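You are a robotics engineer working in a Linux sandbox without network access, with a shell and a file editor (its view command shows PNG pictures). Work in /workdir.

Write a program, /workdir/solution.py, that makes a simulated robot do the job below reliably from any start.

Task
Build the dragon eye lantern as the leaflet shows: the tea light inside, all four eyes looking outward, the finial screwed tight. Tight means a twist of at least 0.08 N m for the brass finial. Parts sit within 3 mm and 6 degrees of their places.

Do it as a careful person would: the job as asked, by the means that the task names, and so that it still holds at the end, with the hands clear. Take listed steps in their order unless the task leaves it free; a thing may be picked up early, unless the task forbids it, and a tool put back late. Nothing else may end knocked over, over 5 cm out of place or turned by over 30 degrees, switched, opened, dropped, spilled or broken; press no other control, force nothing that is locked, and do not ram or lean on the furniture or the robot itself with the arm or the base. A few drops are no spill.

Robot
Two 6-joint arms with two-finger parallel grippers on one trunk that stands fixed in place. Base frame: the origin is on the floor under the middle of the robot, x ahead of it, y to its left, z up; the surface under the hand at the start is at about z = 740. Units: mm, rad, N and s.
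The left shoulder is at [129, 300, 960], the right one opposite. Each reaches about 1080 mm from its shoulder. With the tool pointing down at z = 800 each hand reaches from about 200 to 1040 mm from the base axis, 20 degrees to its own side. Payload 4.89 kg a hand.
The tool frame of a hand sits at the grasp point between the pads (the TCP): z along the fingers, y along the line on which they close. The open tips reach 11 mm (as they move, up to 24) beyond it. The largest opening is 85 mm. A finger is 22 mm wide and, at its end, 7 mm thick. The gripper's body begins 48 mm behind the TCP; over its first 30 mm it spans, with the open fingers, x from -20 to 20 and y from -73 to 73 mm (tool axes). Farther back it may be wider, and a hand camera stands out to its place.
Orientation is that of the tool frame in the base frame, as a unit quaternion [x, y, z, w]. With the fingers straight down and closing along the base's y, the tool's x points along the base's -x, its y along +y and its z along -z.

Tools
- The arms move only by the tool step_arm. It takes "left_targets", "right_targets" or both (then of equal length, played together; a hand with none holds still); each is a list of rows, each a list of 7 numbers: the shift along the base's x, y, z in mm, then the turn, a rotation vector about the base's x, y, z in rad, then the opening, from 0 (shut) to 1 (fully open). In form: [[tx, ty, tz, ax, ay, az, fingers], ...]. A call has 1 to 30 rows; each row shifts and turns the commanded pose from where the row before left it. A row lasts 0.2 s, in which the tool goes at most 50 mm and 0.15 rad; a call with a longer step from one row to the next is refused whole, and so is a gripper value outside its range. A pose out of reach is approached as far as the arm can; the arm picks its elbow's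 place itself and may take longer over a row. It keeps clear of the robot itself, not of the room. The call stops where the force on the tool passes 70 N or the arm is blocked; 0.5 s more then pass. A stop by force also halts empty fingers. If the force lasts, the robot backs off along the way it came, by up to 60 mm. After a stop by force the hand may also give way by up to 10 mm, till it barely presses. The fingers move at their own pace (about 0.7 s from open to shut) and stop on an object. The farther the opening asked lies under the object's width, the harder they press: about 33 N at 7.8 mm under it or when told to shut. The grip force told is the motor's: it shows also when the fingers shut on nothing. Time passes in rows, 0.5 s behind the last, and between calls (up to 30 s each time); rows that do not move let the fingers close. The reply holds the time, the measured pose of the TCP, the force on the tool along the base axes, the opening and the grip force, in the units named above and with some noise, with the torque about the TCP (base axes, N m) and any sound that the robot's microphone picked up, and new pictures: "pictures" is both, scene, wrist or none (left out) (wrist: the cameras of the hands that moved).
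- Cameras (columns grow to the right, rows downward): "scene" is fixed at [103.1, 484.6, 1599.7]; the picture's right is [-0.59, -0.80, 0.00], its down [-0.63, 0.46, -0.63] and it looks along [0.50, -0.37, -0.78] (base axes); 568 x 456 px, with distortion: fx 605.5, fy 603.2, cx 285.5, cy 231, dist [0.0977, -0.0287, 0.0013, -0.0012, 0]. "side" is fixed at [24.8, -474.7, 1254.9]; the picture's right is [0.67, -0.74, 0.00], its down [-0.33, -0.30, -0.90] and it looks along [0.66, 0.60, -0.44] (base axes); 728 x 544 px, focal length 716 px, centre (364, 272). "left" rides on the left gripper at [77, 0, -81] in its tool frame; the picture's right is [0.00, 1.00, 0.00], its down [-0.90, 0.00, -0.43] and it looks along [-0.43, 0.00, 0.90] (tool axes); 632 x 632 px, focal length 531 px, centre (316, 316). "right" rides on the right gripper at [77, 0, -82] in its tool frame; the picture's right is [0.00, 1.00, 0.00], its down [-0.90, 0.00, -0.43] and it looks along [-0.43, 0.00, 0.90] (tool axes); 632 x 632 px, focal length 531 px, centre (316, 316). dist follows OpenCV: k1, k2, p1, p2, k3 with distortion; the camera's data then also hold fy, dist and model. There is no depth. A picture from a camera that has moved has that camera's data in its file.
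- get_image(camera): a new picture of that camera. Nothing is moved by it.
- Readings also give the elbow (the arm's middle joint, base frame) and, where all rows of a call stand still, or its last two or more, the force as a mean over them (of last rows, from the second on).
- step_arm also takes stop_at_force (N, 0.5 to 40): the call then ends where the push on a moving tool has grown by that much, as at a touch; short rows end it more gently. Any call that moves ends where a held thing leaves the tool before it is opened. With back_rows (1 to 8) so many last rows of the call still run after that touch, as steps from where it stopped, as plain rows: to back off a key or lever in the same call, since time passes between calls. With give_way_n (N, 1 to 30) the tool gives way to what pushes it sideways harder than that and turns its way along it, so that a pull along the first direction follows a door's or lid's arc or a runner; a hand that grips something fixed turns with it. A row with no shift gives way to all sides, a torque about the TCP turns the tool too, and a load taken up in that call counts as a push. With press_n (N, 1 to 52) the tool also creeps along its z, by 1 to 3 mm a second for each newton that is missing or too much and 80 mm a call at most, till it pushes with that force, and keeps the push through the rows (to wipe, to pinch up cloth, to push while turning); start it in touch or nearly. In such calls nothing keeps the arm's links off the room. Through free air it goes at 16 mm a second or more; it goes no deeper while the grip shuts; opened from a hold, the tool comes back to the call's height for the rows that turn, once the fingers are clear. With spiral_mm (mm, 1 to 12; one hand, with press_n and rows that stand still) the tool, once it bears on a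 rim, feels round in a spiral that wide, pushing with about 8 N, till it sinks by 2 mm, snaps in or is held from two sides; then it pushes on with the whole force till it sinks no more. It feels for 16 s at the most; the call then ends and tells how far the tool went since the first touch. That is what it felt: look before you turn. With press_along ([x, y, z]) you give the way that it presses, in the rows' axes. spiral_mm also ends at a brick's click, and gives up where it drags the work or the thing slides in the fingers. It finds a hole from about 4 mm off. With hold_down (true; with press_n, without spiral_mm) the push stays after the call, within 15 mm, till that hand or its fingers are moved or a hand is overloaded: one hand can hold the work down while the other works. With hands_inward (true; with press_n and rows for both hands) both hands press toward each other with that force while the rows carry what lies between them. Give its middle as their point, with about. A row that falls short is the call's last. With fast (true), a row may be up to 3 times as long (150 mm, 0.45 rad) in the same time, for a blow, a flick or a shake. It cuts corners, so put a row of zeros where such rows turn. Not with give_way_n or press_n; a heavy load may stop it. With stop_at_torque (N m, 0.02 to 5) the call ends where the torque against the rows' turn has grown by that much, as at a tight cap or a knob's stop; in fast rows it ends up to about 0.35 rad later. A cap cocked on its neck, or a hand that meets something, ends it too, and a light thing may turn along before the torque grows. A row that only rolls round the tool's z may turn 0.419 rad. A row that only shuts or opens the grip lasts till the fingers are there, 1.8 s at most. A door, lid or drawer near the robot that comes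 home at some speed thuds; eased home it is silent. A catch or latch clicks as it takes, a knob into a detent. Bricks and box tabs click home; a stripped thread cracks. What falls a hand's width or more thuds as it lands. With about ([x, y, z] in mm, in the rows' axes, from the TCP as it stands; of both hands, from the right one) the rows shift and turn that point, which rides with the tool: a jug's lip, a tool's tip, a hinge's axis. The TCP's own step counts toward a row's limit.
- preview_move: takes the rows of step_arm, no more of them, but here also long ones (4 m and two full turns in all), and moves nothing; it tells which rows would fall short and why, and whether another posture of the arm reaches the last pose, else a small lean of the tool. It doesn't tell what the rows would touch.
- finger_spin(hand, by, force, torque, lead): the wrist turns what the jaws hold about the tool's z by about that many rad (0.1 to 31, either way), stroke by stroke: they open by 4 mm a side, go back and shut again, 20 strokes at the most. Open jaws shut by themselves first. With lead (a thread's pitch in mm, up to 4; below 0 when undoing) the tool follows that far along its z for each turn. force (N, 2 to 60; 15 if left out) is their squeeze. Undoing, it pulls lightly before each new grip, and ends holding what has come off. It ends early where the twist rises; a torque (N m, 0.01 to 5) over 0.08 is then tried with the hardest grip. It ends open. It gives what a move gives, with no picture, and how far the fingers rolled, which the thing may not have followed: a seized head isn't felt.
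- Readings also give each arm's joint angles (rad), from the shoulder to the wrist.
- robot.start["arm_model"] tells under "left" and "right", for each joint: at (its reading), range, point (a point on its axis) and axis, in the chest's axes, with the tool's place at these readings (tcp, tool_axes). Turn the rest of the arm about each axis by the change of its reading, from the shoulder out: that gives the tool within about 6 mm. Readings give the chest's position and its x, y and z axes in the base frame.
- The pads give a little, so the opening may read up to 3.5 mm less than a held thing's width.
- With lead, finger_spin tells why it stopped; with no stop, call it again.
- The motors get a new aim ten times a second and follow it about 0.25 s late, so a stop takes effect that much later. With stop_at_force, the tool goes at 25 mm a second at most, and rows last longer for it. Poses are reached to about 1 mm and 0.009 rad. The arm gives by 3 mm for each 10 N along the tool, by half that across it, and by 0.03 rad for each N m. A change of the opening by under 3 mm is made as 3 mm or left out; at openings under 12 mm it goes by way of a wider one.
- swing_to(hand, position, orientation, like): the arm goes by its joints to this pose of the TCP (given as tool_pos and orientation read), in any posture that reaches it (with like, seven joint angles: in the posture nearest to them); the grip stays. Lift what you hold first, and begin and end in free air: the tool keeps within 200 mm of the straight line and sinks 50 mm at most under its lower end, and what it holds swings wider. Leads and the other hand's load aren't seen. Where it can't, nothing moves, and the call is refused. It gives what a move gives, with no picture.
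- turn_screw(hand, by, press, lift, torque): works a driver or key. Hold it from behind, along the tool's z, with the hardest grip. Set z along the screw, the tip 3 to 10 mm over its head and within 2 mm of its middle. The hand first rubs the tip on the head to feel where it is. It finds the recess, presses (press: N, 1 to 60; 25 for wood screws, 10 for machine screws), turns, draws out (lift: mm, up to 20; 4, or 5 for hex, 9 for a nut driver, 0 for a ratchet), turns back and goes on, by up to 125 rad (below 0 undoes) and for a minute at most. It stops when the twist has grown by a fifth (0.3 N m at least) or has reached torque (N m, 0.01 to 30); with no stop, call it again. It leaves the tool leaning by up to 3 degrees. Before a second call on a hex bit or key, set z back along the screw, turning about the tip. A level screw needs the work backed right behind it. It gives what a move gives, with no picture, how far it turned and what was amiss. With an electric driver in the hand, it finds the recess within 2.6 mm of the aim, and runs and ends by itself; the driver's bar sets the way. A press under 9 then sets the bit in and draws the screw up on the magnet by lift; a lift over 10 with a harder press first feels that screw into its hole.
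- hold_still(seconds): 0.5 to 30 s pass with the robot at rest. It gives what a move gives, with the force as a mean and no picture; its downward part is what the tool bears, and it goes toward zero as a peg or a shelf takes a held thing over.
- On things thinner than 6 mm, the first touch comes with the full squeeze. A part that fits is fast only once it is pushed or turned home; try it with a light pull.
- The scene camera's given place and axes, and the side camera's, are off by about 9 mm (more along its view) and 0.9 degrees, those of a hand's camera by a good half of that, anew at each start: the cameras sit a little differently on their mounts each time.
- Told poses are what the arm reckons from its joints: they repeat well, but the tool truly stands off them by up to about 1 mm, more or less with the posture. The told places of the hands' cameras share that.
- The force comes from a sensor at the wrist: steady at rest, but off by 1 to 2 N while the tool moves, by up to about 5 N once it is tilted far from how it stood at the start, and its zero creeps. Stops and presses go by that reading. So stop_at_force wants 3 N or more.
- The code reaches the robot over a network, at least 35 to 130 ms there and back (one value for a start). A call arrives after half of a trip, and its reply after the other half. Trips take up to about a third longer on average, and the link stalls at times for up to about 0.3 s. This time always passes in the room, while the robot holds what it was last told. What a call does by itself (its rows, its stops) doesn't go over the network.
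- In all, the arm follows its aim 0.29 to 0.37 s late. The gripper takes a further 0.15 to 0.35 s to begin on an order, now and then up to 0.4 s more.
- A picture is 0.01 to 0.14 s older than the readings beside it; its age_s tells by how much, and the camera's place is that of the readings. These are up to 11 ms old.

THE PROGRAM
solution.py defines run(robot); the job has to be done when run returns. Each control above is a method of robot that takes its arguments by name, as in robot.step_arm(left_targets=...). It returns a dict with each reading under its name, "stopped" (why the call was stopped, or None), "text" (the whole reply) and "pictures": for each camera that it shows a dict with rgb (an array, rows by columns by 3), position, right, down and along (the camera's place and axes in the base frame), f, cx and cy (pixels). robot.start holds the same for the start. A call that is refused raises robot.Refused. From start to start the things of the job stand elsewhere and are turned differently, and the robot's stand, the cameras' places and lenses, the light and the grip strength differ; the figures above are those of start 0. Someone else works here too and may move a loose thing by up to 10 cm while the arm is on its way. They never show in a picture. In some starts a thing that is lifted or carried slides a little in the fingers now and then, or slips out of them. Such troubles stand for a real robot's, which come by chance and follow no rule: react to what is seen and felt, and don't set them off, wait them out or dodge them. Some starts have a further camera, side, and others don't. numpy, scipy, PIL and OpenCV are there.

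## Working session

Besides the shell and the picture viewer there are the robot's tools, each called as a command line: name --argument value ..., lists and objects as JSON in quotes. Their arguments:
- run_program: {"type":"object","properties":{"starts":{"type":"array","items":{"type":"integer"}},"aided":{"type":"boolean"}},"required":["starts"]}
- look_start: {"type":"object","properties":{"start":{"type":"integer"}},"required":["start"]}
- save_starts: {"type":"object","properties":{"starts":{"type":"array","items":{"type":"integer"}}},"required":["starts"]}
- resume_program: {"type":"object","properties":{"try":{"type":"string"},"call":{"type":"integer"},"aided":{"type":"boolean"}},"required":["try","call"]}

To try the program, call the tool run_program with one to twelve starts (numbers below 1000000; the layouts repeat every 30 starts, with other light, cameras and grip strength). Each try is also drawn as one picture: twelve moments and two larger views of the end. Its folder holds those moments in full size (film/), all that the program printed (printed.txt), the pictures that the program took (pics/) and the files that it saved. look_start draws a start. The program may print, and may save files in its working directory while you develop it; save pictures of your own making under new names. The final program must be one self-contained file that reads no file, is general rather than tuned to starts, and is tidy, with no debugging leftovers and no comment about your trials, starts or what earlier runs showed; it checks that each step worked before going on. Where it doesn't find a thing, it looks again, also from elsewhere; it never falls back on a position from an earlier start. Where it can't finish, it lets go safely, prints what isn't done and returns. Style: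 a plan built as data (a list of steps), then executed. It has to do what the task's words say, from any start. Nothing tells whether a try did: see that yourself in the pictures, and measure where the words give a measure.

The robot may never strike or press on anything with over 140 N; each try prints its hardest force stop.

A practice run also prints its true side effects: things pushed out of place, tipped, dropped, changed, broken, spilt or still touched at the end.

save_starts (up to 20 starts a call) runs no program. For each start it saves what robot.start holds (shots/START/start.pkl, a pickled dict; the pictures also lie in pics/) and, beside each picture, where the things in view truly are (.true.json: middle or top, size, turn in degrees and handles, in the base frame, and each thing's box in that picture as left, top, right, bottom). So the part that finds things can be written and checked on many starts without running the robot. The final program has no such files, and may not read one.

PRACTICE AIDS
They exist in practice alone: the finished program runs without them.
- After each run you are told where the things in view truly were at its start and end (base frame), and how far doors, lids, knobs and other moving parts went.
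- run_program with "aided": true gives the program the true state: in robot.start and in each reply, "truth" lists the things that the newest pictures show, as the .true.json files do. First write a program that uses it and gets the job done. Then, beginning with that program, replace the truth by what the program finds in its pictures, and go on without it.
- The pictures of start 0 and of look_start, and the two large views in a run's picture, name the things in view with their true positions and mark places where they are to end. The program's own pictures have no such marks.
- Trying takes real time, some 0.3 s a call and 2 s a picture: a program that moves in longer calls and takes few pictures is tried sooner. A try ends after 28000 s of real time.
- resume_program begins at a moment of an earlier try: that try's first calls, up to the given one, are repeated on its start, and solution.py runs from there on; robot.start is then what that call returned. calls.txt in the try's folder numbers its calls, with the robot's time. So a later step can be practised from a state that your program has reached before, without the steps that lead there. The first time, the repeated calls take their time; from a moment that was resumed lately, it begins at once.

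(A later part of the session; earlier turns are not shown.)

```bash
cd /workdir && ls && wc -l src/*.py dev_hooks.py && cat src/a_geometry.py src/b_parts.py
```

```text
build.sh
colours.pkl
dev_hooks.py
devfit.py
devlib.py
e1.py
ed.py
explore1.py
explore2.py
explore3.py
explore4.py
explore5.py
explore6.py
lg.sh
m_base.py
m_hand.py
m_post.py
m_rest.py
m_roof.py
mont.py
off.py
pics
rep.sh
runs
s1.txt
s2.txt
shots
sim.py
solution.py
src
src_024
src_027
start0
summ.py
summ2.py
t.py
t_a.py
t_b.py
t_fin.py
t_load.py
t_search.py
tmp.py
tomont.py
v
x_light.py
x_res.py
x_screw.py
x_spin.py
zoom.py
  222 src/a_geometry.py
  183 src/b_parts.py
  287 src/c_vision.py
  145 src/d_hand.py
  154 src/e_bench.py
  494 src/f_job.py
   97 dev_hooks.py
 1582 total
import collections
import contextlib
import functools
import itertools
from dataclasses import dataclass

import cv2
import numpy as np
from numpy.linalg import inv as inverse
from scipy.spatial import ConvexHull, KDTree
from scipy.spatial.transform import Rotation

# ---------------------------------------------------------------- frames

X, Y, Z = np.eye(3)
QUARTER = np.pi / 2
DOWN = np.diag([-1.0, 1.0, -1.0, 1.0])


def frame(position=(0, 0, 0), turn=(0, 0, 0)):
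    """A 4x4 pose from a position and a rotation vector."""
    pose = np.eye(4)
    pose[:3, :3] = cv2.Rodrigues(np.array(turn, float))[0]
    pose[:3, 3] = position
    return pose


def shift(x=0.0, y=0.0, z=0.0):
    return frame((x, y, z))


def spin(angle):
    return frame(turn=(0, 0, angle))


def tilt(angle):
    return frame(turn=(angle, 0, 0))


def pitch(angle):
    return frame(turn=(0, angle, 0))


def apply(pose, points):
    return np.asarray(points, float) @ pose[:3, :3].T + pose[:3, 3]


def turn_of(pose):
    return Rotation.from_matrix(pose[:3, :3]).as_rotvec()


def yaw_of(pose):
    return np.arctan2(pose[1, 0], pose[0, 0])


def lean_of(pose):
    return np.arccos(np.clip(pose[2, 2], -1, 1))


def wrap(angle, period=2 * np.pi):
    return (angle + period / 2) % period - period / 2


def at_height(pose, z):
    return shift(z=z - pose[2, 3]) @ pose


def step_between(start, end):
    """The shift and the turn, in the base's axes, that lead from one pose to another."""
    return np.r_[end[:3, 3] - start[:3, 3], turn_of(end @ inverse(start))]


def nudged(pose, step):
    return frame(pose[:3, 3] + step[:3], turn_of(frame(turn=step[3:]) @ pose))


def turned_at(pose, point, turn):
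    """The pose turned, in the base's axes, about one of its own points."""
    centre = apply(pose, point)
    return shift(*centre) @ turn @ shift(*-centre) @ pose


def unit(vectors):
    return vectors / np.maximum(np.linalg.norm(vectors, axis=-1, keepdims=True), 1e-9)


# ---------------------------------------------------------------- shapes

BARE, DARK, BROWN, WOOD, GREEN, GOLD, WHITE = range(7)


def grid(x, y, z):
    """All points with these coordinates; of three ranges, the corners of a box."""
    return np.array(list(itertools.product(x, y, z)), float)


def square(half, z, half_y=None):
    half_y = half if half_y is None else half_y
    return np.array([[half, half_y, z], [-half, half_y, z], [-half, -half_y, z], [half, -half_y, z]], float)


def circle(radius, z, count=24):
    a = np.arange(count) * 2 * np.pi / count
    return np.stack([radius * np.cos(a), radius * np.sin(a), np.full(count, float(z))], 1)


def loop(points):
    """The edges round a polygon."""
    return np.stack([points, np.roll(points, -1, 0)], 1)


def rim(radius, z, count=24):
    """The edges of a polygon whose sides stray evenly from a circle."""
    return loop(circle(radius * (1 + (np.pi / count) ** 2 / 3), z, count))


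def painted(colour, *solids):
    return [(colour, np.asarray(points, float)) for points in solids]


def four_ways(points):
    return [apply(spin(k * QUARTER), points) for k in range(4)]


def bounding_planes(points):
    """The planes of a convex body and of the box round it, each as an outward normal and an offset."""
    box = np.c_[np.r_[np.eye(3), -np.eye(3)], np.r_[-points.max(0), points.min(0)]]
    return np.unique(np.r_[ConvexHull(points).equations, box].round(4), axis=0)


class Shape:
    """What a thing fills and looks like: convex solids, each with its colour, edges, and cones that show an outline."""

    def __init__(self, solids, edges=(), cones=()):
        self.solids, self.cones = solids, cones
        self.edges = np.concatenate([np.zeros((0, 2, 3))] + [np.reshape(e, (-1, 2, 3)) for e in edges])
        self.colours = np.array([colour for colour, _ in solids])
        self.palette = np.setdiff1d(self.colours, [BARE])
        planes = [bounding_planes(points) for _, points in solids]
        self.planes, self.firsts = np.concatenate(planes), np.cumsum([0] + [len(p) for p in planes[:-1]])
        self.points = np.concatenate([points for _, points in solids])
        self.low, self.high = self.points.min(0), self.points.max(0)
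        self.middle = (self.low + self.high) / 2
        self.radius = np.linalg.norm(self.points - self.middle, axis=1).max()

    def cloud(self):
        """Points scattered evenly through a box a little larger than the coloured solids."""
        points = np.concatenate([points for colour, points in self.solids if colour != BARE])
        scatter = (np.arange(240)[:, None] * [0.819173, 0.671044, 0.549700] + 0.5) % 1 - 0.5
        return (points.min(0) + points.max(0)) / 2 + scatter * (np.ptp(points, axis=0) + 8 + self.radius / 4)

    def wire(self):
        """Points a few millimetres apart along the edges of the solids."""
        ends = np.concatenate([loop(points[face]) for _, points in self.solids for face in ConvexHull(points).simplices])
        wire = np.concatenate([np.linspace(a, b, int(np.linalg.norm(b - a) / 5) + 2) for a, b in ends])
        return wire[np.unique((wire / 2).round(), axis=0, return_index=True)[1]]

    def heights(self, points):
        return points @ self.planes[:, :3].T + self.planes[:, 3]

    def distance(self, points, most):
        """A lower bound of the points' least distance from the solids, told up to most."""
        near = points[((points > self.low - most) & (points < self.high + most)).all(1)]
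        return np.maximum.reduceat(self.heights(near), self.firsts, axis=1).min(initial=most)

    def cast(self, eye, points, margin=0.0):
        """For the lines from the eye to the points, at which share of its length each one enters each solid."""
        rate = (points - eye) @ self.planes[:, :3].T
        rate[np.abs(rate) < 1e-9] = 1e-9
        crossing = (margin - self.heights(eye)) / rate
        enter = np.maximum.reduceat(np.where(rate < 0, crossing, 0), self.firsts, axis=1).clip(0)
        leave = np.minimum.reduceat(np.where(rate > 0, crossing, 1), self.firsts, axis=1).clip(None, 1)
        return np.where(enter < leave, enter, np.inf)

    def hides(self, points, eye, margin):
        """Which points are hidden from the eye by the solids, grown by margin."""
        rays = eye - points
        along = np.clip(((self.middle - points) * rays).sum(1) / (rays ** 2).sum(1), 0, 1)
        hidden = np.linalg.norm(points + along[:, None] * rays - self.middle, axis=1) < self.radius + 3
        hidden[hidden] = self.cast(eye, points[hidden], margin).min(1) < 1
        return hidden

    def swatches(self, eye, count):
        """Points on the shape and beside it, the colours that an eye sees there, and their weights."""
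        points = self.cloud[:count]
        shares = self.cast(eye, 2 * points - eye)
        colours = np.where(shares.min(1) < 1, self.colours[shares.argmin(1)], BARE)
        on = colours != BARE
        points = eye + (points - eye) * np.where(on, 2 * shares.min(1), 1)[:, None]
        return points, colours, 1 / np.where(on, on.sum(), count - on.sum())

    def edges_from(self, eye):
        """The edges and the outlines of the cones, as seen from a point in the shape's frame."""
        found = [self.edges]
        for r0, z0, r1, z1 in self.cones:
            cosine = (r0 + (r1 - r0) * (eye[2] - z0) / (z1 - z0)) / max(np.hypot(*eye[:2]), 1e-6)
            if abs(cosine) < 1:
                for a in np.arctan2(eye[1], eye[0]) + np.arccos(cosine) * np.array([1, -1]):
                    c, s = np.cos(a), np.sin(a)
                    found.append([[[r0 * c, r0 * s, z0], [r1 * c, r1 * s, z1]]])
        return np.concatenate(found)


def joined(placed):
    """One shape made of several, each with its pose; only cones that stand on the z axis keep their outline."""
    return Shape([(colour, apply(pose, points)) for shape, pose in placed for colour, points in shape.solids],
                 [apply(pose, shape.edges) for shape, pose in placed],
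                 [(r0, z0 + pose[2, 3], r1, z1 + pose[2, 3]) for shape, pose in placed for r0, z0, r1, z1 in shape.cones])


def lowest(shape, pose):
    return apply(pose, shape.points)[:, 2].min()


def gap(shape, pose, other, other_pose, most):
    """The room between two shapes, told up to most; below zero where they overlap."""
    between = inverse(other_pose) @ pose
    if np.linalg.norm(apply(between, shape.middle) - other.middle) > shape.radius + other.radius + most:
        return most
    return min(other.distance(apply(between, shape.wire), most), shape.distance(apply(inverse(between), other.wire), most))


# ---------------------------------------------------------------- the kit (mm; z = 0 is a part's foot)

TABLE = 740.0
FULL_OPENING = 85.0
PITCH = 42.0
FLOOR = 12.0
SILL = 28.0
BOARD = 12.0
SLOT_DEPTH = 14.0
POST_LENGTH = 100.0
PANE_HEIGHT = 82.8
SKIRT = 8.0
NECK = 53.6
STUD = 65.0
THREAD = 1.0

ROUND = [spin(k * np.pi / 12) for k in range(24)]
SQUARE = ROUND[::6]
POST_SLOTS = [shift(y=48 * (k - 1.5), z=BOARD) for k in range(4)]
PANE_LEAN = 0.052
PANE_SLOTS = [shift(y=50 * (k - 1.5), z=BOARD) @ tilt(PANE_LEAN) for k in range(4)]


def base_shape():
    corner = np.array([PITCH, PITCH, 0])
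    edges = four_ways(loop(square(11.85, SILL) + corner)) + four_ways(loop(square(9.45, SILL) + corner))
    for y in (PITCH - 7.9, PITCH + 7.9):
        edges += four_ways([[-29, y, SILL - 0.3], [29, y, SILL - 0.3]])
    edges += [rim(23.1, 16)] + four_ways([[-58, 60.8, 9], [58, 60.8, 9]])
    plate = grid((-60.8, 60.8), (-60.8, 60.8), (0, 9))
    sockets = four_ways(grid((-11.85, 11.85), (-11.85, 11.85), (0, SILL)) + corner)
    sills = four_ways(grid((-PITCH, PITCH), (PITCH - 7.9, PITCH + 7.9), (0, SILL - 0.3)))
    return Shape(painted(DARK, plate, *sockets) + painted(BROWN, *sills), edges)


def light_shape():
    body, flame = np.r_[circle(19, 0), circle(19, 22)], np.r_[circle(3, 22, 8), circle(4.4, 31, 8), [[0, 0, 43]]]
    return Shape(painted(WHITE, body) + painted(GOLD, flame), [rim(19, 22), rim(19, 0)], [(19, 0, 19, 22)])


def post_shape():
    """A square core with a bar at each corner, chamfered at both ends."""
    bar = [square(half, z) + [5.12, 5.12, 0] for half, z in ((2, 0), (2.85, 1.7), (2.85, 98.3), (2, POST_LENGTH))]
    edges = [[[x, y, 1.7], [x, y, 98.3]] for x, y in ((7.97, 7.97), (7.97, 2.27), (2.27, 7.97))]
    edges += [[level[0], level[k]] for level in bar for k in (1, 3)]
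    edges += [[[4, -2.2, z], [4, 2.2, z]] for z in (0, POST_LENGTH)]
    return Shape(painted(BROWN, *four_ways(np.concatenate(bar)), grid((-4, 4), (-4, 4), (0, POST_LENGTH))), four_ways(edges))


def eye_ring(half_width, half_height, depth):
    return circle(1, 0, 16)[:, [0, 2, 1]] * [half_width, 0, half_height] + [0, -depth, PANE_HEIGHT / 2]


def pane_shape():
    """A plate with tapered ends; its eye looks along -y."""
    levels = [square(35.85, 0, 1.0), square(37.3, 3, 1.96), square(37.3, PANE_HEIGHT - 3, 1.96), square(35.85, PANE_HEIGHT, 1.0)]
    edges = [np.stack(pair, 1) for pair in zip(levels, levels[1:])]
    edges += [loop(levels[0]), loop(levels[1])[1::2], loop(levels[2])[1::2], loop(levels[3])]
    return Shape(painted(GREEN, np.concatenate(levels)) + painted(GOLD, np.r_[eye_ring(28, 17.5, 2), eye_ring(26, 15, 6.5)]), edges)


def roof_shape():
    eave, crown = square(57.1, 10.8), square(12.3, 35.5)
    solids = (painted(DARK, np.r_[square(56, 0), square(57.1, SKIRT), eave, crown])
              + painted(BROWN, np.r_[circle(11.9, 35), circle(11.9, NECK)])
              + painted(GOLD, np.r_[circle(3, NECK, 8), circle(3, STUD, 8)]))
    return Shape(solids, [loop(eave), np.stack([eave, crown], 1), rim(11.9, NECK)], [(11.9, 35.5, 11.9, NECK), (3, 54, 3, 64)])


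def finial_shape():
    solids = painted(GOLD, np.r_[circle(13.4, 4.8), circle(13.4, 12.5), circle(2.85, 24)], np.r_[circle(8.7, 0), circle(8.7, 4.8)],
                     np.r_[circle(2.85, 24, 8), circle(0.9, 30.8, 8)])
    cones = [(8.7, 0, 8.7, 4.8), (13.5, 4.8, 13.5, 13), (13.3, 13, 2.85, 24), (2.85, 24, 0.9, 30.8)]
    return Shape(solids, [rim(3.2, 0, 12), rim(8.7, 0), rim(13.5, 4.8), rim(13.6, 13)], cones)


def holder_shape(half_width, half_length, blocks):
    """A board with blocks on it, each given by its middle and its half sides."""
    tops = [square(a, BOARD + SLOT_DEPTH, b) + [x, y, 0] for x, y, a, b in blocks] + [square(half_width, 10.5, half_length)]
    return Shape(painted(WOOD, *(np.r_[top, top * [1, 1, 0]] for top in tops)), [loop(top) for top in tops])


def leaflet_shape():
    """A sheet on a stand, known by its lowest drawings; it faces -y and its lower edge is the x axis."""
    slope = tilt(1.05)
    sheet = apply(slope, grid((-212, 212), (0, 297), (0,)))
    drawings = [(DARK, (107, 199), (17, 109)), (DARK, (18, 84), (76, 98)), (GREEN, (22, 80), (45, 72)), (BROWN, (20, 84), (26, 42)),
                (DARK, (-172, -130), (72, 92)), (GREEN, (-175, -130), (35, 64))]
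    lines = [[[x, 7, 0], [x, 272, 0]] for x in (-202, -101, 0, 102)] + [[[-212, y, 0], [212, y, 0]] for y in (-2, 139)]
    lines = np.r_[lines, loop(square(46, 0) + [153, 63, 0])] + [0, 0, 0.5]
    return Shape([(colour, apply(slope, grid(x, y, (0, 0.5)))) for colour, x, y in drawings]
                 + painted(BARE, np.r_[sheet, sheet * [1, 1, 0]]), [apply(slope, lines)])


def tip_reach(opening):
    """How far the finger tips stand beyond the TCP."""
    return 24.5 - 13.5 * (opening / FULL_OPENING) ** 3


@functools.lru_cache(None)
def hand_shape(opening, fingers_only=False):
    tip, inner = tip_reach(opening), opening / 2
    finger = [grid((-11, 11), (inner, inner + 7), (tip - 38, tip)),
              grid((-7.5, 7.5), (inner + 6, inner + 13.5), (tip - 38, tip - 4.5)),
              np.r_[grid((-20, 20), (inner + 1, inner + 34), (tip - 41,)), grid((-20, 20), (10, 65 + opening / 7.5), (-68, -95))]]
    fingers = finger + [solid * [1, -1, 1] for solid in finger]
    body = [grid((-20, 20), (-25, 25), (-48, -80)), np.r_[circle(41, -76, 12), circle(41, -230, 12)],
            grid((-56, 100), (-17, 17), (-120, -80))]
    return Shape(painted(DARK, *(fingers if fingers_only else fingers + body)))


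@dataclass
class Grip:
    """The tool's pose in a part's frame, and whether the part can be fitted when held so."""
    tool: np.ndarray
    width: float
    cost: float
    fits: bool


def grips(height, depth, width, leans, yaws=(0,), cost=0.0, fits=True):
    """Grips round a point on a part's axis, with the tips up to depth beyond it."""
    return [Grip(shift(z=height) @ spin(yaw) @ DOWN @ pitch(lean) @ shift(z=depth * (1 - 0.6 * abs(np.sin(lean))) - tip_reach(width)),
                 width, cost + 8 * abs(lean), fits)
            for lean in sorted({sign * lean for lean in leans for sign in (1, -1)}) for yaw in yaws]


@dataclass(eq=False)
class Kind:
    """likes: the turns that leave it looking the same; tilts: the ways it can lie; slots: where it carries parts."""
    name: str
    shape: Shape
    likes: list
    grips: list = ()
    tilts: tuple = (0.0,)
    squeeze: float = 9.0
    carries: "Kind" = None
    slots: list = ()

    def rests(self, tilts):
        """The distinct poses in which it lies on the table with these tilts, with its middle over the origin."""
        poses = []
        for angle, turn in itertools.product(tilts, ROUND):
            pose = turn @ tilt(angle)
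            pose = shift(*-apply(pose, self.shape.middle)[:2], TABLE - apply(pose, self.shape.points)[:, 2].min()) @ pose
            if not any(np.allclose((pose @ like)[:3, :3], known[:3, :3], atol=1e-3) for like in self.likes for known in poses):
                poses.append(pose)
        return poses


LEANS = (0.3, 0.55, 0.78, 0.96)
ANY_LEAN = (*LEANS, 1.25, QUARTER, 1.9)
BASE = Kind("base", base_shape(), SQUARE)
LIGHT = Kind("tea light", light_shape(), ROUND, grips(11, 5, 38, (0,)) + grips(16, 4, 38, (0,), cost=3)
             + grips(11, 9, 38, ANY_LEAN, fits=False), (0, QUARTER, 2.3), squeeze=4.5)
POST = Kind("post", post_shape(), SQUARE + [shift(z=POST_LENGTH) @ DOWN @ like for like in SQUARE],
            grips(78, 14, 16, (0, *LEANS)) + grips(50, 14, 16, (QUARTER,), fits=False), (0, QUARTER))
PANE = Kind("pane", pane_shape(), [np.eye(4), shift(z=PANE_HEIGHT) @ DOWN],
            grips(72, 8, 4, (0, 0.3), (0, np.pi)) + grips(66, 14, 74.6, LEANS[1:], (QUARTER, -QUARTER), cost=4)
            + grips(PANE_HEIGHT / 2, 14, 74.6, (QUARTER,), (QUARTER, -QUARTER), fits=False), (QUARTER, -QUARTER))
ROOF = Kind("roof", roof_shape(), SQUARE, grips(44.5, 7.5, 24, (0,)) + grips(44.5, 7.5, 24, (0,), (0.52, 1.05), cost=2)
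            + grips(45, 7.5, 24, LEANS[:2], (0, 0.52, 1.05), fits=False))
FINIAL = Kind("finial", finial_shape(), ROUND, grips(9, 7, 27, (0,)) + grips(9, 7, 27, ANY_LEAN, fits=False), (0, 0.79, QUARTER, 2.2))
POST_HOLDER = Kind("post holder", holder_shape(23, 95, [(0, slot[1, 3], 12.05, 12.05) for slot in POST_SLOTS]),
                   SQUARE[::2], carries=POST, slots=POST_SLOTS)
PANE_HOLDER = Kind("pane holder", holder_shape(46.1, 100, [(x, slot[1, 3] + y, 7.7, 2.15) for slot in PANE_SLOTS
                                                           for x in (-28.1, 28.1) for y in (-5.25, 5.25)]),
                   SQUARE[:1], carries=PANE, slots=PANE_SLOTS)
LEAFLET = Kind("leaflet", leaflet_shape(), SQUARE[:1])


class Thing:
    """One thing on the table; a part in a holder or in the base has that as its host, and a seat in the host's frame."""

    def __init__(self, kind, pose, host=None, seat=None):
        self.kind, self.shape, self.pose, self.host, self.seat = kind, kind.shape, pose, host, seat
        self.lost = False

    @property
    def middle(self):
        return apply(self.pose, self.shape.middle)
```

```bash
cd /workdir && cat src/c_vision.py
```

```text
# ---------------------------------------------------------------- pictures

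# Each colour is one or more boxes of brightness (log), saturation and hue, with the table top taken for mid grey.
COLOURS = [
    (BARE, (-0.5, 0.45), (0, 0.06), (-4, 4)),
    (BARE, (-0.8, -0.1), (0, 0.17), (-4, 4)),
    (DARK, (-9, -0.55), (0, 0.6), (-4, 4)),
    (DARK, (-9, -1.2), (0, 0.9), (0.3, 1.6)),
    (BROWN, (-9, -0.3), (0.25, 1.0), (0.52, 1.4)),
    (BROWN, (-9, -0.2), (0.12, 0.3), (0.85, 1.5)),
    (BROWN, (-9, -1.4), (0, 0.7), (-4, 4)),
    (WOOD, (-1.1, 0.4), (0.24, 0.9), (0.3, 0.9)),
    (GREEN, (-9, 0.1), (0.25, 9), (-1.6, 0.12)),
    (GOLD, (-1.7, 0.5), (0.6, 1.3), (0.12, 0.5)),
    (WHITE, (0.2, 9), (0.025, 0.25), (0, 2)),
    (WHITE, (-0.55, 0.2), (0.05, 0.28), (0.2, 1.2)),
]


def camera_pose(picture):
    pose = np.eye(4)
    pose[:3, :3] = Rotation.from_matrix(np.stack([picture[k] for k in ("right", "down", "along")], 1)).as_matrix()
    pose[:3, 3] = picture["position"]
    return pose


class View:
    """A picture of a hand's camera, with the place it was taken from."""

    def __init__(self, hand, picture):
        self.hand = hand
        self.image = np.asarray(picture["rgb"], np.float32)
        self.size = np.array(self.image.shape[1::-1])
        self.focal = picture["f"]
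        self.centre = np.array([picture["cx"], picture["cy"]]) - 0.5
        self.told = camera_pose(picture)
        self.tool = self.told @ inverse(hand.mount)
        self.fingers = hand_shape(round(hand.opening), fingers_only=True)

    @property
    def pose(self):
        return self.told @ self.hand.mount_error

    def project(self, points, pose=None):
        local = apply(inverse(self.pose if pose is None else pose), points)
        return local[..., :2] / np.maximum(local[..., 2:], 1.0) * self.focal + self.centre

    def shows(self, points, things):
        """Which points lie in the picture, hidden neither by the fingers nor by the things."""
        pixels, eye = self.project(points), self.pose[:3, 3]
        seen = ((pixels > 4) & (pixels < self.size - 5)).all(1)
        for shape, pose, margin in [(self.fingers, self.tool, 1.0)] + things:
            local = inverse(pose)
            seen[seen] = ~shape.hides(apply(local, points[seen]), apply(local, eye), margin)
        return seen

    def table_grey(self):
        """The commonest tint where the table top should be."""
        points = grid(range(360, 800, 8), range(-600, 620, 8), (TABLE,))
        pixels = self.project(points[self.shows(points, [])]).astype(int)
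        rgb = cv2.blur(self.image, (3, 3))[pixels[:, 1], pixels[:, 0]]
        rgb = rgb[(np.ptp(rgb, axis=1) < 0.3 * rgb.mean(1)) & (rgb.mean(1) > 50)]
        for _ in range(3):
            miss = np.linalg.norm(unit(rgb) - np.median(unit(rgb), 0), axis=1)
            rgb = rgb[miss <= np.percentile(miss, 70)]
        return rgb.mean(0)

    def colours(self):
        """For each colour, the pixels that have it."""
        rgb = cv2.GaussianBlur(self.image, (0, 0), 0.8) / self.hand.grey
        level = rgb.mean(2) + 0.08
        red, yellow = (rgb[..., 0] - rgb[..., 1]) / level, (rgb[..., 1] - rgb[..., 2]) / level
        traits = np.dstack([np.log(level), np.hypot(red, yellow), np.arctan2(red, yellow)]).astype(np.float32)
        maps = np.zeros((WHITE + 1, *level.shape), bool)
        for colour, *box in COLOURS:
            maps[colour] |= cv2.inRange(traits, *np.transpose(box)) > 0
        return maps

    def open_pixels(self, things):
        """The pixels that show neither the fingers nor one of the things."""
        mask = np.zeros(self.image.shape[:2], np.uint8)
        for shape, pose in [(self.fingers, self.tool)] + [(t.shape, t.pose) for t in things]:
            for _, points in shape.solids:
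                pixels = self.project(apply(pose, points)).clip(-3e4, 3e4).round().astype(np.int32)
                cv2.fillConvexPoly(mask, cv2.convexHull(pixels), 1)
        return cv2.dilate(mask, np.ones((7, 7), np.uint8)) == 0

    def votes(self, shape, others):
        """How each pixel speaks for (1) or against (-1) a swatch of each colour; the shape's colours must end where it ends."""
        votes = 2 * self.colours.astype(np.int8) - 1
        votes[BARE] = np.where(self.colours[shape.palette].any(0), -1, 0)
        return np.pad(votes * self.open_pixels(others), ((0, 0), (1, 1), (1, 1)))

    def poll(self, votes, shape, pose, offsets, count=240):
        """How well the colours fit the shape at each offset from a pose: 1 at best, 0 where it is out of sight."""
        points, colours, weights = shape.swatches(apply(inverse(pose), self.pose[:3, 3]), count)
        pixels = np.clip(self.project(apply(pose, points) + offsets[:, None]) + 1.5, 0, self.size + 1).astype(int)
        return votes[colours, pixels[..., 1], pixels[..., 0]] @ weights

    def colour_matches(self, shape, pose, others):
        """For each visible swatch on the shape, whether the picture has its colour."""
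        points, colours, _ = shape.swatches(apply(inverse(pose), self.pose[:3, 3]), 240)
        points = apply(pose, points)
        seen = (colours != BARE) & self.shows(points, [(t.shape, t.pose, 0.4) for t in others])
        x, y = self.project(points[seen]).round().astype(int).T
        return self.colours[colours[seen], y, x]

    def flanks_agree(self, shape, pose, points, normals):
        """For points on a shape's edges, whether the picture has the shape's colours on just those sides where the shape is."""
        pixels = np.concatenate([self.project(apply(pose, points)) + side * normals for side in (2.5, -2.5)])
        camera = inverse(pose) @ self.pose
        far = apply(camera, 2000 * np.c_[(pixels - self.centre) / self.focal, np.ones(len(pixels))])
        x, y = pixels.round().astype(int).clip(0, self.size - 1).T
        agree = self.colours[:, y, x][shape.palette].any(0) == (shape.cast(camera[:3, 3], far).min(1) < 1)
        return agree.reshape(2, -1).all(0)

    def foot_offset(self, pose, others):
        """How far along its x the foot of a pane that is seen edge-on lies from this pose, going by where the green ends."""
        x, y, _ = apply(inverse(pose), self.pose[:3, 3])
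        corner, offsets = np.array([np.sign(x) * 37.3, 0, 3]), np.sign(x) * np.arange(-22, 22, 0.25)
        if abs(y) > 25 or not self.shows(apply(pose, [corner]), [(t.shape, t.pose, 0.4) for t in others]):
            return 0.0
        column, row = self.project(apply(pose, corner + offsets[:, None] * X)).round().astype(int).clip(0, self.size - 1).T
        return offsets[np.argmax(np.cumsum(2 * self.colours[GREEN, row, column] - 1))]

    def eye_votes(self, pose):
        """By how many its golden points outnumber the others, of the ring round the eye of a pane at this pose."""
        points = apply(pose, np.r_[eye_ring(26, 15, 4.5), eye_ring(26, 15, 5.5)])
        x, y = self.project(points[self.shows(points, [(Shape(PANE.shape.solids[:1]), pose, 0.3)])]).round().astype(int).T
        return 2 * self.colours[GOLD, y, x].sum() - len(x)

    def edge_samples(self, shape, pose, others):
        """Points along the visible edges (in the shape's frame), their pixels and the edges' normals there."""
        edges = shape.edges_from(apply(inverse(pose), self.pose[:3, 3]))
        ends = self.project(apply(pose, edges))
        counts = np.minimum(np.linalg.norm(ends[:, 1] - ends[:, 0], axis=1) / 4 + 0.6, 120).astype(int)
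        which = np.repeat(np.arange(len(edges)), counts)
        share = (np.arange(len(which)) - np.repeat(np.cumsum(counts) - counts, counts) + 0.5) / counts[which]
        points = edges[which, 0] + share[:, None] * (edges[which, 1] - edges[which, 0])
        seen = self.shows(apply(pose, points), [(shape, pose, -0.12)] + [(t.shape, t.pose, 0.4) for t in others])
        along = unit(ends[which, 1] - ends[which, 0])[seen]
        return points[seen], self.project(apply(pose, points[seen])), along @ [[0, 1], [-1, 0]]

    def find_edges(self, pixels, normals, reach):
        """The offset of the likeliest edge along each normal, and its contrast."""
        across = np.arange(-reach - 1.5, reach + 1.6, 0.5)
        along = np.linspace(-2.4, 2.4, 5)[:, None] * (normals @ [[0, 1], [-1, 0]])[:, None, None]
        grid = (pixels[:, None] + across[:, None] * normals[:, None])[:, :, None] + along
        grid = grid.reshape(len(pixels), -1, 2).astype(np.float32)
        profile = cv2.remap(self.image, grid, None, cv2.INTER_LINEAR, borderMode=cv2.BORDER_REPLICATE)
        profile = profile.reshape(len(pixels), len(across), 5, 3).mean(2)
        step = np.linalg.norm(profile[:, 3:] - profile[:, :-3], axis=2)
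        at = ((across[3:] + across[:-3]) / 2)[1:-1]
        before, middle, after = step[:, :-2], step[:, 1:-1], step[:, 2:]
        merit = np.where((middle >= before) & (middle > after), np.sqrt(middle) * np.exp(-(at / reach) ** 2), 0)
        best = np.arange(len(pixels)), merit.argmax(1)
        bend = np.minimum(before[best] - 2 * middle[best] + after[best], -1e-6)
        offset = at[best[1]] + 0.5 * np.clip(0.5 * (before[best] - after[best]) / bend, -0.5, 0.5)
        return offset, np.where(merit[best] > 0, middle[best], 0)


def search(views, shape, rests, places, others, tumbled=False):
    """Scores and poses, best first, at which the views' colours suit a shape that rests in one of these ways near a place.

    A tumbled thing may also lean or lie on something.
    """
    votes = [view.votes(shape, others) for view in views]

    def settle(pose, offsets, count):
        score = np.zeros(len(offsets))
        for view, vote in zip(views, votes):
            local = apply(inverse(view.pose), apply(pose, shape.middle))
            if np.abs(local[:2]).max() < local[2] * view.size[0] / 2 / view.focal + shape.radius + offsets.max():
                score += view.poll(vote, shape, pose, offsets, count)
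        return score.max(), shift(*offsets[score.argmax()]) @ pose

    def best(found, count):
        return sorted(found, key=lambda scored: -scored[0])[:count]

    steps, few = np.linspace(-46, 46, 15), (0, -1, 1, -2, 2)
    found = best([settle(shift(*place) @ rest, grid(steps, steps, (0,)), 80) for place in places for rest in rests], 10)
    near = grid(few, few, few if tumbled else (0,)) * (2 + shape.radius / 30)
    turns = np.array([0 * Z, Z, -Z] + [X, -X, Y, -Y] * tumbled) * 0.12
    for size in (1, 1, 0.5, 0.5, 0.25, 0.12):
        found = [best([settle(turned_at(pose, shape.middle, frame(turn=size * turn)), size * near, 240) for turn in turns], 1)[0]
                 for _, pose in found]
    return best(found, 10)


@dataclass
class Fit:
    """A fitted pose, with the shares of its visible edges and colours that the pictures bear out.

    In telling, each bit of edge counts by how much it pins the pose down; in flanks, only if the colours beside it are right.
    """
    pose: np.ndarray
    samples: int = 0
    edges: float = 0.0
    telling: float = 0.0
    flanks: float = 0.0
    colours: float = 0.0

    @property
    def seen(self):
        return self.samples >= 25

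    @property
    def good(self):
        return self.seen and self.edges > 0.42 and self.colours > 0.2 and self.edges + 0.7 * self.colours > 0.83

    @property
    def merit(self):
        return self.seen * (self.edges + self.telling + 2 * self.flanks + self.colours) / 2

    def or_better(self, other):
        return other if other.merit > self.merit + 0.06 else self


NEAR, WIDE, FAR = (3, 2, 2, 1.5), (9, 6, 4, 3, 2, 1.5), (24, 20, 16, 12, 8, 6, 4, 3, 2, 1.5, 1.5)


def fit_edges(views, shape, pose, slack, others=(), reaches=WIDE, pivot=None, first=0.0, calibrate=False):
    """Moves a shape till its edges lie on those in the pictures, which are sought within a shrinking reach (pixels).

    slack holds how far it may be off (three shifts, three turns) in the axes of the pose pivot, and first is the
    first guess in units of it. With calibrate, the place of the camera on its hand is corrected as well.
    """
    pivot = pose if pivot is None else pivot
    hand, start_error = views[0].hand, views[0].hand.mount_error
    slack = np.r_[slack, [4, 4, 8, 0.01, 0.01, 0.01] if calibrate else np.zeros(6)]
    free = np.flatnonzero(slack)
    within = inverse(pivot) @ pose

    def unpack(state):
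        change = np.zeros(12)
        change[free] = state * slack[free]
        return pivot @ frame(change[:3], change[3:6]) @ within, start_error @ frame(change[6:9], change[9:])

    def misses(state, found):
        placed, error = unpack(state)
        return np.concatenate([
            (view.project(apply(placed, points), view.told @ error if calibrate else None) * normals).sum(1) - line
            for view, points, normals, line, _ in found])

    state = np.zeros(len(free)) + first
    for reach in reaches:
        found = []
        for view in views:
            points, pixels, normals = view.edge_samples(shape, unpack(state)[0], others)
            if len(points):
                offset, contrast = view.find_edges(pixels, normals, reach)
                found.append((view, points, normals, (pixels * normals).sum(1) + offset, contrast))
        if not found:
            hand.mount_error = start_error
            return Fit(pose)
        contrast = np.concatenate([f[4] for f in found])
        miss = misses(state, found)
        slope = np.stack([(misses(state + 1e-3 * d, found) - miss) * 1e3 for d in np.eye(len(free))], 1)
        change = np.zeros(len(free))
        for _ in range(8):
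            weight = np.minimum(contrast / 25, 1) / (1 + ((miss + slope @ change) / (0.3 * reach)) ** 2) ** 2 / 4
            change = -np.linalg.solve(slope.T @ (slope * weight[:, None]) + np.eye(len(free)),
                                      slope.T @ (weight * miss) + state)
        state = state + change
        hand.mount_error = unpack(state)[1]
    pose = unpack(state)[0]
    borne_out = (np.abs(misses(state, found)) < 0.8) * np.clip(contrast / 12, 0, 1)
    flanks = np.concatenate([view.flanks_agree(shape, pose, points, normals) for view, points, normals, _, _ in found])
    leverage = (slope @ inverse(slope.T @ slope + np.eye(len(free))) * slope).sum(1)
    colours = np.concatenate([view.colour_matches(shape, pose, others) for view in views])
    return Fit(pose, len(contrast), borne_out.mean(), *np.average([borne_out, borne_out * flanks * np.minimum(contrast / 35, 1)], 1, leverage), colours.sum() / max(len(colours), 1))


def best_fit(views, shape, starts, slack, others, pivot=None, wide=WIDE, enough=0.75):
    """Fits from one guess after another till the pictures are borne out well; a later fit has to be clearly better."""
    axes = np.eye(np.count_nonzero(slack))
    guesses = [(pose, reaches, 0.0) for pose in starts for reaches in (NEAR, wide)]
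    guesses += [(starts[0], WIDE[2:], size * axis) for size in (0.7, -0.7, 1.5, -1.5) for axis in axes]
    best = Fit(starts[0])
    for pose, reaches, first in guesses:
        best = best.or_better(fit_edges(views, shape, pose, slack, others, reaches, pivot, first))
        if min(best.edges, best.telling) > enough or not best.seen:
            break
    return best
```

```bash
cd /workdir && cat src/d_hand.py src/e_bench.py
```

```text
# ---------------------------------------------------------------- hands

STILL = np.zeros(6)


def pointing_down(position, yaw, lean=0.0):
    """The tool's pose with its camera behind it, seen in the direction yaw."""
    return shift(*position) @ spin(yaw) @ DOWN @ pitch(lean)


class Trouble(Exception):
    """Something did not go as planned."""


class Hand:
    """One arm with its gripper and its camera."""

    WRIST_TO_TCP, WRIST_LINK, WRIST_OFFSET, FOREARM_OFFSET = 242.0, 100.0, 134.0, 127.0
    FOLD, SPAN, ROLL = 172.0, 805.0, 2.85

    def __init__(self, robot, side):
        self.robot, self.side, self.sign = robot, side, 1 if side == "left" else -1
        self.read(robot.start)
        self.grip = FULL_OPENING
        self.aim, self.settled = self.pose.copy(), 1
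        model, chest = robot.start["arm_model"][side], np.transpose(robot.start["chest axes"])
        self.shoulder = robot.start["chest position"] + chest @ model["point"][0]
        tool = frame(self.pose[:3, 3], Rotation.from_matrix(chest @ np.transpose(model["tool_axes"])).as_rotvec())
        self.mount = inverse(tool) @ camera_pose(robot.start["pictures"][side])
        self.mount_error = np.eye(4)
        self.grey = View(self, robot.start["pictures"][side]).table_grey()

    def call(self, control, **arguments):
        try:
            return getattr(self.robot, control)(**arguments)
        except self.robot.Refused as refusal:
            raise Trouble(f"{control} was refused: {refusal}") from refusal

    def read(self, reply):
        self.reply = reply
        self.pose = frame(reply[self.side + "_tool_pos"], Rotation.from_quat(reply[self.side + "_orientation"]).as_rotvec())
        self.force = np.array(reply[self.side + "_wrist_force"])
        self.moment = np.array(reply[self.side + "_moment"])
        self.opening = reply[self.side + "_opening"]
        self.pinch = reply[self.side + "_gripper_force"]
        return reply

    def wrist(self, position, direction):
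        """The tool's pose with the last joint at zero, the middles of the wrist's joints, and the arm plane's normal."""
        centre = position - self.WRIST_TO_TCP * direction
        x, y, _ = centre - self.shoulder
        heading = np.arctan2(y, x) + self.sign * np.arcsin(min(self.WRIST_OFFSET / np.hypot(x, y), 1))
        across = np.array([-np.sin(heading), np.cos(heading), 0])
        link = unit(np.cross(direction, across))
        knuckle = centre - self.WRIST_LINK * link
        pose = shift(*position)
        pose[:3, :3] = np.stack([-link, np.cross(link, direction), direction], 1)
        return pose, np.array([centre, knuckle, knuckle + self.sign * self.FOREARM_OFFSET * across]), across

    def roll(self, tool):
        return yaw_of(inverse(self.wrist(tool[:3, 3], tool[:3, 2])[0]) @ tool)

    def reaches(self, tool):
        _, joints, across = self.wrist(tool[:3, 3], tool[:3, 2])
        arm = joints[1] - self.shoulder + self.sign * self.WRIST_OFFSET * across
        return (self.FOLD < np.linalg.norm(arm) < self.SPAN and np.cross(arm, across)[2] > 120 and joints[:, 0].min() > 170
                and abs(across @ tool[:3, 2]) < 0.9 and abs(self.roll(tool)) < self.ROLL)

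    def path(self, start, end, pace):
        """Poses a row apart on a straight line, along which the last joint turns evenly and so stays in its range."""
        rolls = self.roll(start), self.roll(end)
        count = int(np.linalg.norm(end[:3, 3] - start[:3, 3]) / pace) + 1
        while True:
            poses = [self.wrist((1 - s) * start[:3, 3] + s * end[:3, 3], unit((1 - s) * start[:3, 2] + s * end[:3, 2]))[0]
                     @ spin((1 - s) * rolls[0] + s * rolls[1]) for s in np.linspace(0, 1, count + 1)]
            turn = max(np.linalg.norm(step_between(a, b)[3:]) for a, b in zip(poses, poses[1:]))
            if turn < 0.145:
                return poses
            count = int(count * turn / 0.14) + 1

    def play(self, steps, **options):
        """Plays rows of shifts and turns; tells why they were stopped, if so."""
        for first in range(0, len(steps), 30):
            rows = [[*map(float, step), self.grip / FULL_OPENING] for step in steps[first:first + 30]]
            reply = self.read(self.call("step_arm", **{self.side + "_targets": rows}, **options))
            stopped = "a pose is out of reach" if "out of reach" in reply["text"] else reply["stopped"]
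            if stopped:
                self.aim, self.settled = self.pose.copy(), 0
                return stopped
        self.aim = functools.reduce(nudged, steps, self.aim)
        return None

    def steps_through(self, legs):
        """The rows for a way given as poses, each with the pace at which to go there."""
        starts = [self.aim] + [end for end, _ in legs]
        paths = [self.path(start, end, pace) for start, (end, pace) in zip(starts, legs)]
        return [step_between(a, b) for poses in paths for a, b in zip(poses, poses[1:])]

    def move(self, *targets, pace=40.0):
        """Moves through free air. The commanded pose is not told, so it is averaged from where the tool settles."""
        stopped = self.play(self.steps_through([(target, pace) for target in targets]) + [STILL])
        if not stopped:
            self.settled += 1
            self.aim = nudged(self.aim, step_between(self.aim, self.pose) / min(self.settled, 5))
        return stopped

    def home_in(self, target, point):
        """Comes down the last few millimetres to a pose, steering a point that rides with the tool by where it truly is."""
        stopped = self.move(shift(z=4.5) @ target, pace=3)
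        for gain in 1.0, 0.6, 0.5:
            miss = apply(target, point) - apply(self.pose, point)
            stopped = stopped or self.play([np.r_[gain * miss[:2], -1.5, 0, 0, 0], STILL])
        return stopped

    def feel(self, legs, force):
        """Moves till the tool meets something."""
        return self.play(self.steps_through(legs), stop_at_force=force)

    def set_grip(self, width):
        self.grip = float(np.clip(width, 0, FULL_OPENING))
        self.play([STILL, STILL])

    def twist(self, angle):
        """Turns clockwise about the vertical; tells the torque against that, as a mean of a few readings."""
        torques = []
        for step in np.r_[0, 0, 0, -angle * Z], STILL, STILL, STILL, STILL:
            self.play([step])
            torques.append(self.moment[2])
        return np.mean(torques[1:])

    def spin_on(self, angle, torque):
        """Turns a screw down, stroke by stroke; tells why that ended early, if so."""
        reply = self.read(self.call("finger_spin", hand=self.side, by=angle, force=15, torque=torque, lead=THREAD))
        self.aim, self.settled, self.grip = self.pose.copy(), 0, self.opening
        return reply["stopped"]

    def look(self):
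        return View(self, self.call("get_image", camera=self.side)["pictures"][self.side])

    def aimed_at(self, point, yaw, distance, lean=0.0):
        """The tool's pose that puts a point in the middle of the picture."""
        pose = pointing_down((0, 0, 0), yaw, lean)
        return shift(*(point - apply(pose @ self.mount, (0, 0, distance)))) @ pose


# ---------------------------------------------------------------- what is known about the table

CELLS = grid(range(350, 950, 10), range(-400, 640, 10), (TABLE,))
PLACES = grid(range(380, 1100, 98), range(-380, 640, 98), (0,))
LEVEL = (3, 3, 0.4, 0, 0, 0.04)
SEATED = (1.2, 1.2, 0.8, 0.03, 0.03, 0.02)
LOOSE = (3, 3, 2, 0.05, 0.05, 0.05)
RISES = {PANE: (0, 6, 12, 20, 30), ROOF: (0, 4, 8), FINIAL: (0, 2.5, 5, 7.5)}


class Bench:
    """The things on the table, the wall at its left, and the cells of its top that are bare (-1) or under something unknown (1)."""

    def __init__(self):
        self.things = []
        self.clutter = np.zeros(len(CELLS), int)
        self.wall = 720.0

    def add(self, kind):
        """A thing that is still to be found, with the parts that it carries."""
        thing = Thing(kind, shift(600, 150, TABLE))
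        self.things += [thing] + [Thing(kind.carries, thing.pose @ slot, thing, slot) for slot in kind.slots]
        thing.lost = True
        return thing

    def riders(self, host):
        return [thing for thing in self.things if thing.host is host]

    def others(self, *apart):
        return [thing for thing in self.things if thing not in apart and not thing.lost and not (thing.host and thing.host.lost)]

    def whole(self, thing):
        """The shape of a thing together with what sits in it."""
        return joined([(t.shape, inverse(thing.pose) @ t.pose) for t in [thing] + self.riders(thing)])

    def move(self, thing, pose):
        change = pose @ inverse(thing.pose)
        for moved in [thing] + self.riders(thing):
            moved.pose = change @ moved.pose

    def fit(self, thing, views):
        """Fits a thing to the views from where it is believed to be, and corrects that if it suits."""
        if thing.host:
            fit = self.fit_seated(thing, views, thing.host, thing.seat)
        else:
            slack = LEVEL if lean_of(thing.pose) < 1e-3 else LOOSE
            fit = best_fit(views, thing.shape, [thing.pose], slack, self.others(thing))
            if self.riders(thing) and not fit.good:
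                fit = best_fit(views, self.whole(thing), [thing.pose], slack, self.others(thing, *self.riders(thing)))
        if fit.good:
            self.move(thing, fit.pose)
        return fit

    def fit_seated(self, part, views, host, seat):
        """Fits a part in a seat. A pane may lean or be shifted in its holder; in the lantern, a part may stand too high."""
        leans = (0, -PANE_LEAN, -2 * PANE_LEAN) if host.kind is PANE_HOLDER else (0,)
        rises = RISES.get(part.kind, (0,)) if host.kind is BASE else (0,)
        starts = [host.pose @ seat @ tilt(lean) @ shift(z=rise) for lean in leans for rise in rises]
        if host.kind is PANE_HOLDER:
            offset = views[0].foot_offset(starts[0], [])
            starts = [start @ shift(x=offset * (abs(offset) < 6)) for start in starts]
        return best_fit(views, part.shape, starts, SEATED, self.others(part))

    def candidates(self, thing, views, places, tumbled=False):
        """Scores and poses at which the thing may be, by its colours."""
        rests = thing.kind.rests(thing.kind.tilts if tumbled else (0,))
        return search(views, self.whole(thing), rests, places, self.others(thing), tumbled)

    def vacant(self, host, seats):
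        taken = [thing.seat for thing in self.riders(host)]
        return [seat for seat in seats if not any(seat is other for other in taken)]

    def spot_seated(self, part, views, berths):
        """Searches the views for a lost part in one of the berths, each a host and a seat."""
        fits = [(self.fit_seated(part, views, host, seat), host, seat) for host, seat in berths]
        for fit, host, seat in sorted(fits, key=lambda found: -found[0].merit)[:1]:
            if fit.good and fit.edges > 0.6:
                part.pose, part.host, part.seat, part.lost = fit.pose, host, seat, False
        return not part.lost

    def spot(self, thing, views, places, tumbled=False):
        """Searches the views for a lost thing that stands on the table or, if it may have, has tumbled."""
        best = Fit(thing.pose)
        for loose, slack in [(False, LEVEL), (True, LOOSE)][:1 + tumbled]:
            starts = [pose for score, pose in self.candidates(thing, views, places, loose)[:4] if score > 0.3]
            if starts and best.edges < 0.8:
                fit = best_fit(views, self.whole(thing), starts, np.multiply(slack, 2), self.others(thing),
                               wide=FAR[1:] if thing.kind is LEAFLET else WIDE)
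                if fit.good and fit.merit > best.merit + 0.08 and lowest(thing.shape, fit.pose) > TABLE - 4:
                    best = fit
        if best.good:
            self.move(thing, best.pose)
            thing.lost = False
            for each in [thing] + self.riders(thing):
                self.fit(each, views)
        return not thing.lost

    def note_clutter(self, views):
        for view in views:
            seen = np.flatnonzero(view.shows(CELLS, []))
            x, y = view.project(CELLS[seen]).astype(int).T
            bare = cv2.morphologyEx(view.colours[BARE].astype(np.uint8), cv2.MORPH_CLOSE, np.ones((9, 9), np.uint8))[y, x]
            self.clutter[seen] = np.where(view.open_pixels(self.others())[y, x], np.where(bare, -1, 1),
                                          np.minimum(self.clutter[seen], 0))

    def note_wall(self, views):
        """The wall stands just beyond the table's left edge, which is the first long line that the views show there."""
        for y in range(560, 712, 2):
            line, contrasts = grid(range(420, 900, 10), (y,), (TABLE,)), []
            for view in views:
                points = line[view.shows(line, [])]
                pixels = view.project(points)
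                if len(points):
                    contrasts += list(view.find_edges(pixels, unit(view.project(points + Y) - pixels), 2)[1])
            if len(contrasts) <= 12 or np.percentile(contrasts, 40) > 14:
                break
        self.wall = y + 8

    def free_spots(self, part):
        """A few places on the bare table with the most room for a part, far from each other."""
        taken = np.concatenate([CELLS[self.clutter != -1]] + [apply(t.pose, t.shape.wire[::4]) for t in self.others(part)])
        x, y, _ = CELLS.T
        cells = CELLS[(x > 370 + part.shape.radius) & (np.hypot(x - 130, y - 300) < 680) & (y > -180) & (y < self.wall - 130)]
        room = KDTree(taken[:, :2]).query(cells[:, :2])[0] - np.linalg.norm(part.shape.points[:, :2], axis=1).max()
        spots = []
        while len(spots) < 4 and room.max() > 10:
            spots.append(cells[np.argmax(np.minimum(room, 90) - np.linalg.norm(cells - (550, 250, TABLE), axis=1) / 20)] * (1, 1, 0))
            room[np.linalg.norm((cells - spots[-1])[:, :2], axis=1) < 90] = 0
        return spots

    def room(self, hand, tool, opening, part, held=None):
        """The least distance of the hand, its wrist and a part held in it from everything else."""
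        joints, shape = hand.wrist(tool[:3, 3], tool[:3, 2])[1], hand_shape(round(opening))
        room = min(25, joints[:, 2].min() - TABLE - 65, self.wall - max(joints[:, 1].max() + 65, apply(tool, shape.points)[:, 1].max()))
        for thing in self.others(part):
            room = min(gap(shape, tool, thing.shape, thing.pose, room), thing.shape.distance(apply(inverse(thing.pose), joints), 90) - 65)
            if held is not None:
                room = gap(part.shape, tool @ held, thing.shape, thing.pose, room)
            if room < 0:
                break
        return room

    def strain(self, hand, tool, opening, part):
        """How awkward a pose of the hand is; infinite where it is out of reach or too tight."""
        if tool[2, 2] > -0.5 or abs(tool[2, 1]) > 0.75 or not (hand.reaches(tool) and hand.reaches(shift(z=130) @ tool)):
            return np.inf
        room = self.room(hand, tool, opening, part)
        if room < 1:
            return np.inf
        unknown = np.concatenate([CELLS[self.clutter == 1] + height * Z for height in (8, 30, 55)])
        unknown = max(hand_shape(round(opening)).distance(apply(inverse(tool), unknown), 25), 0)
        return 12 / (room + 1) + 6 / (unknown + 1) + 0.3 * abs(hand.roll(tool)) + 5 * abs(tool[2, 1])
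```

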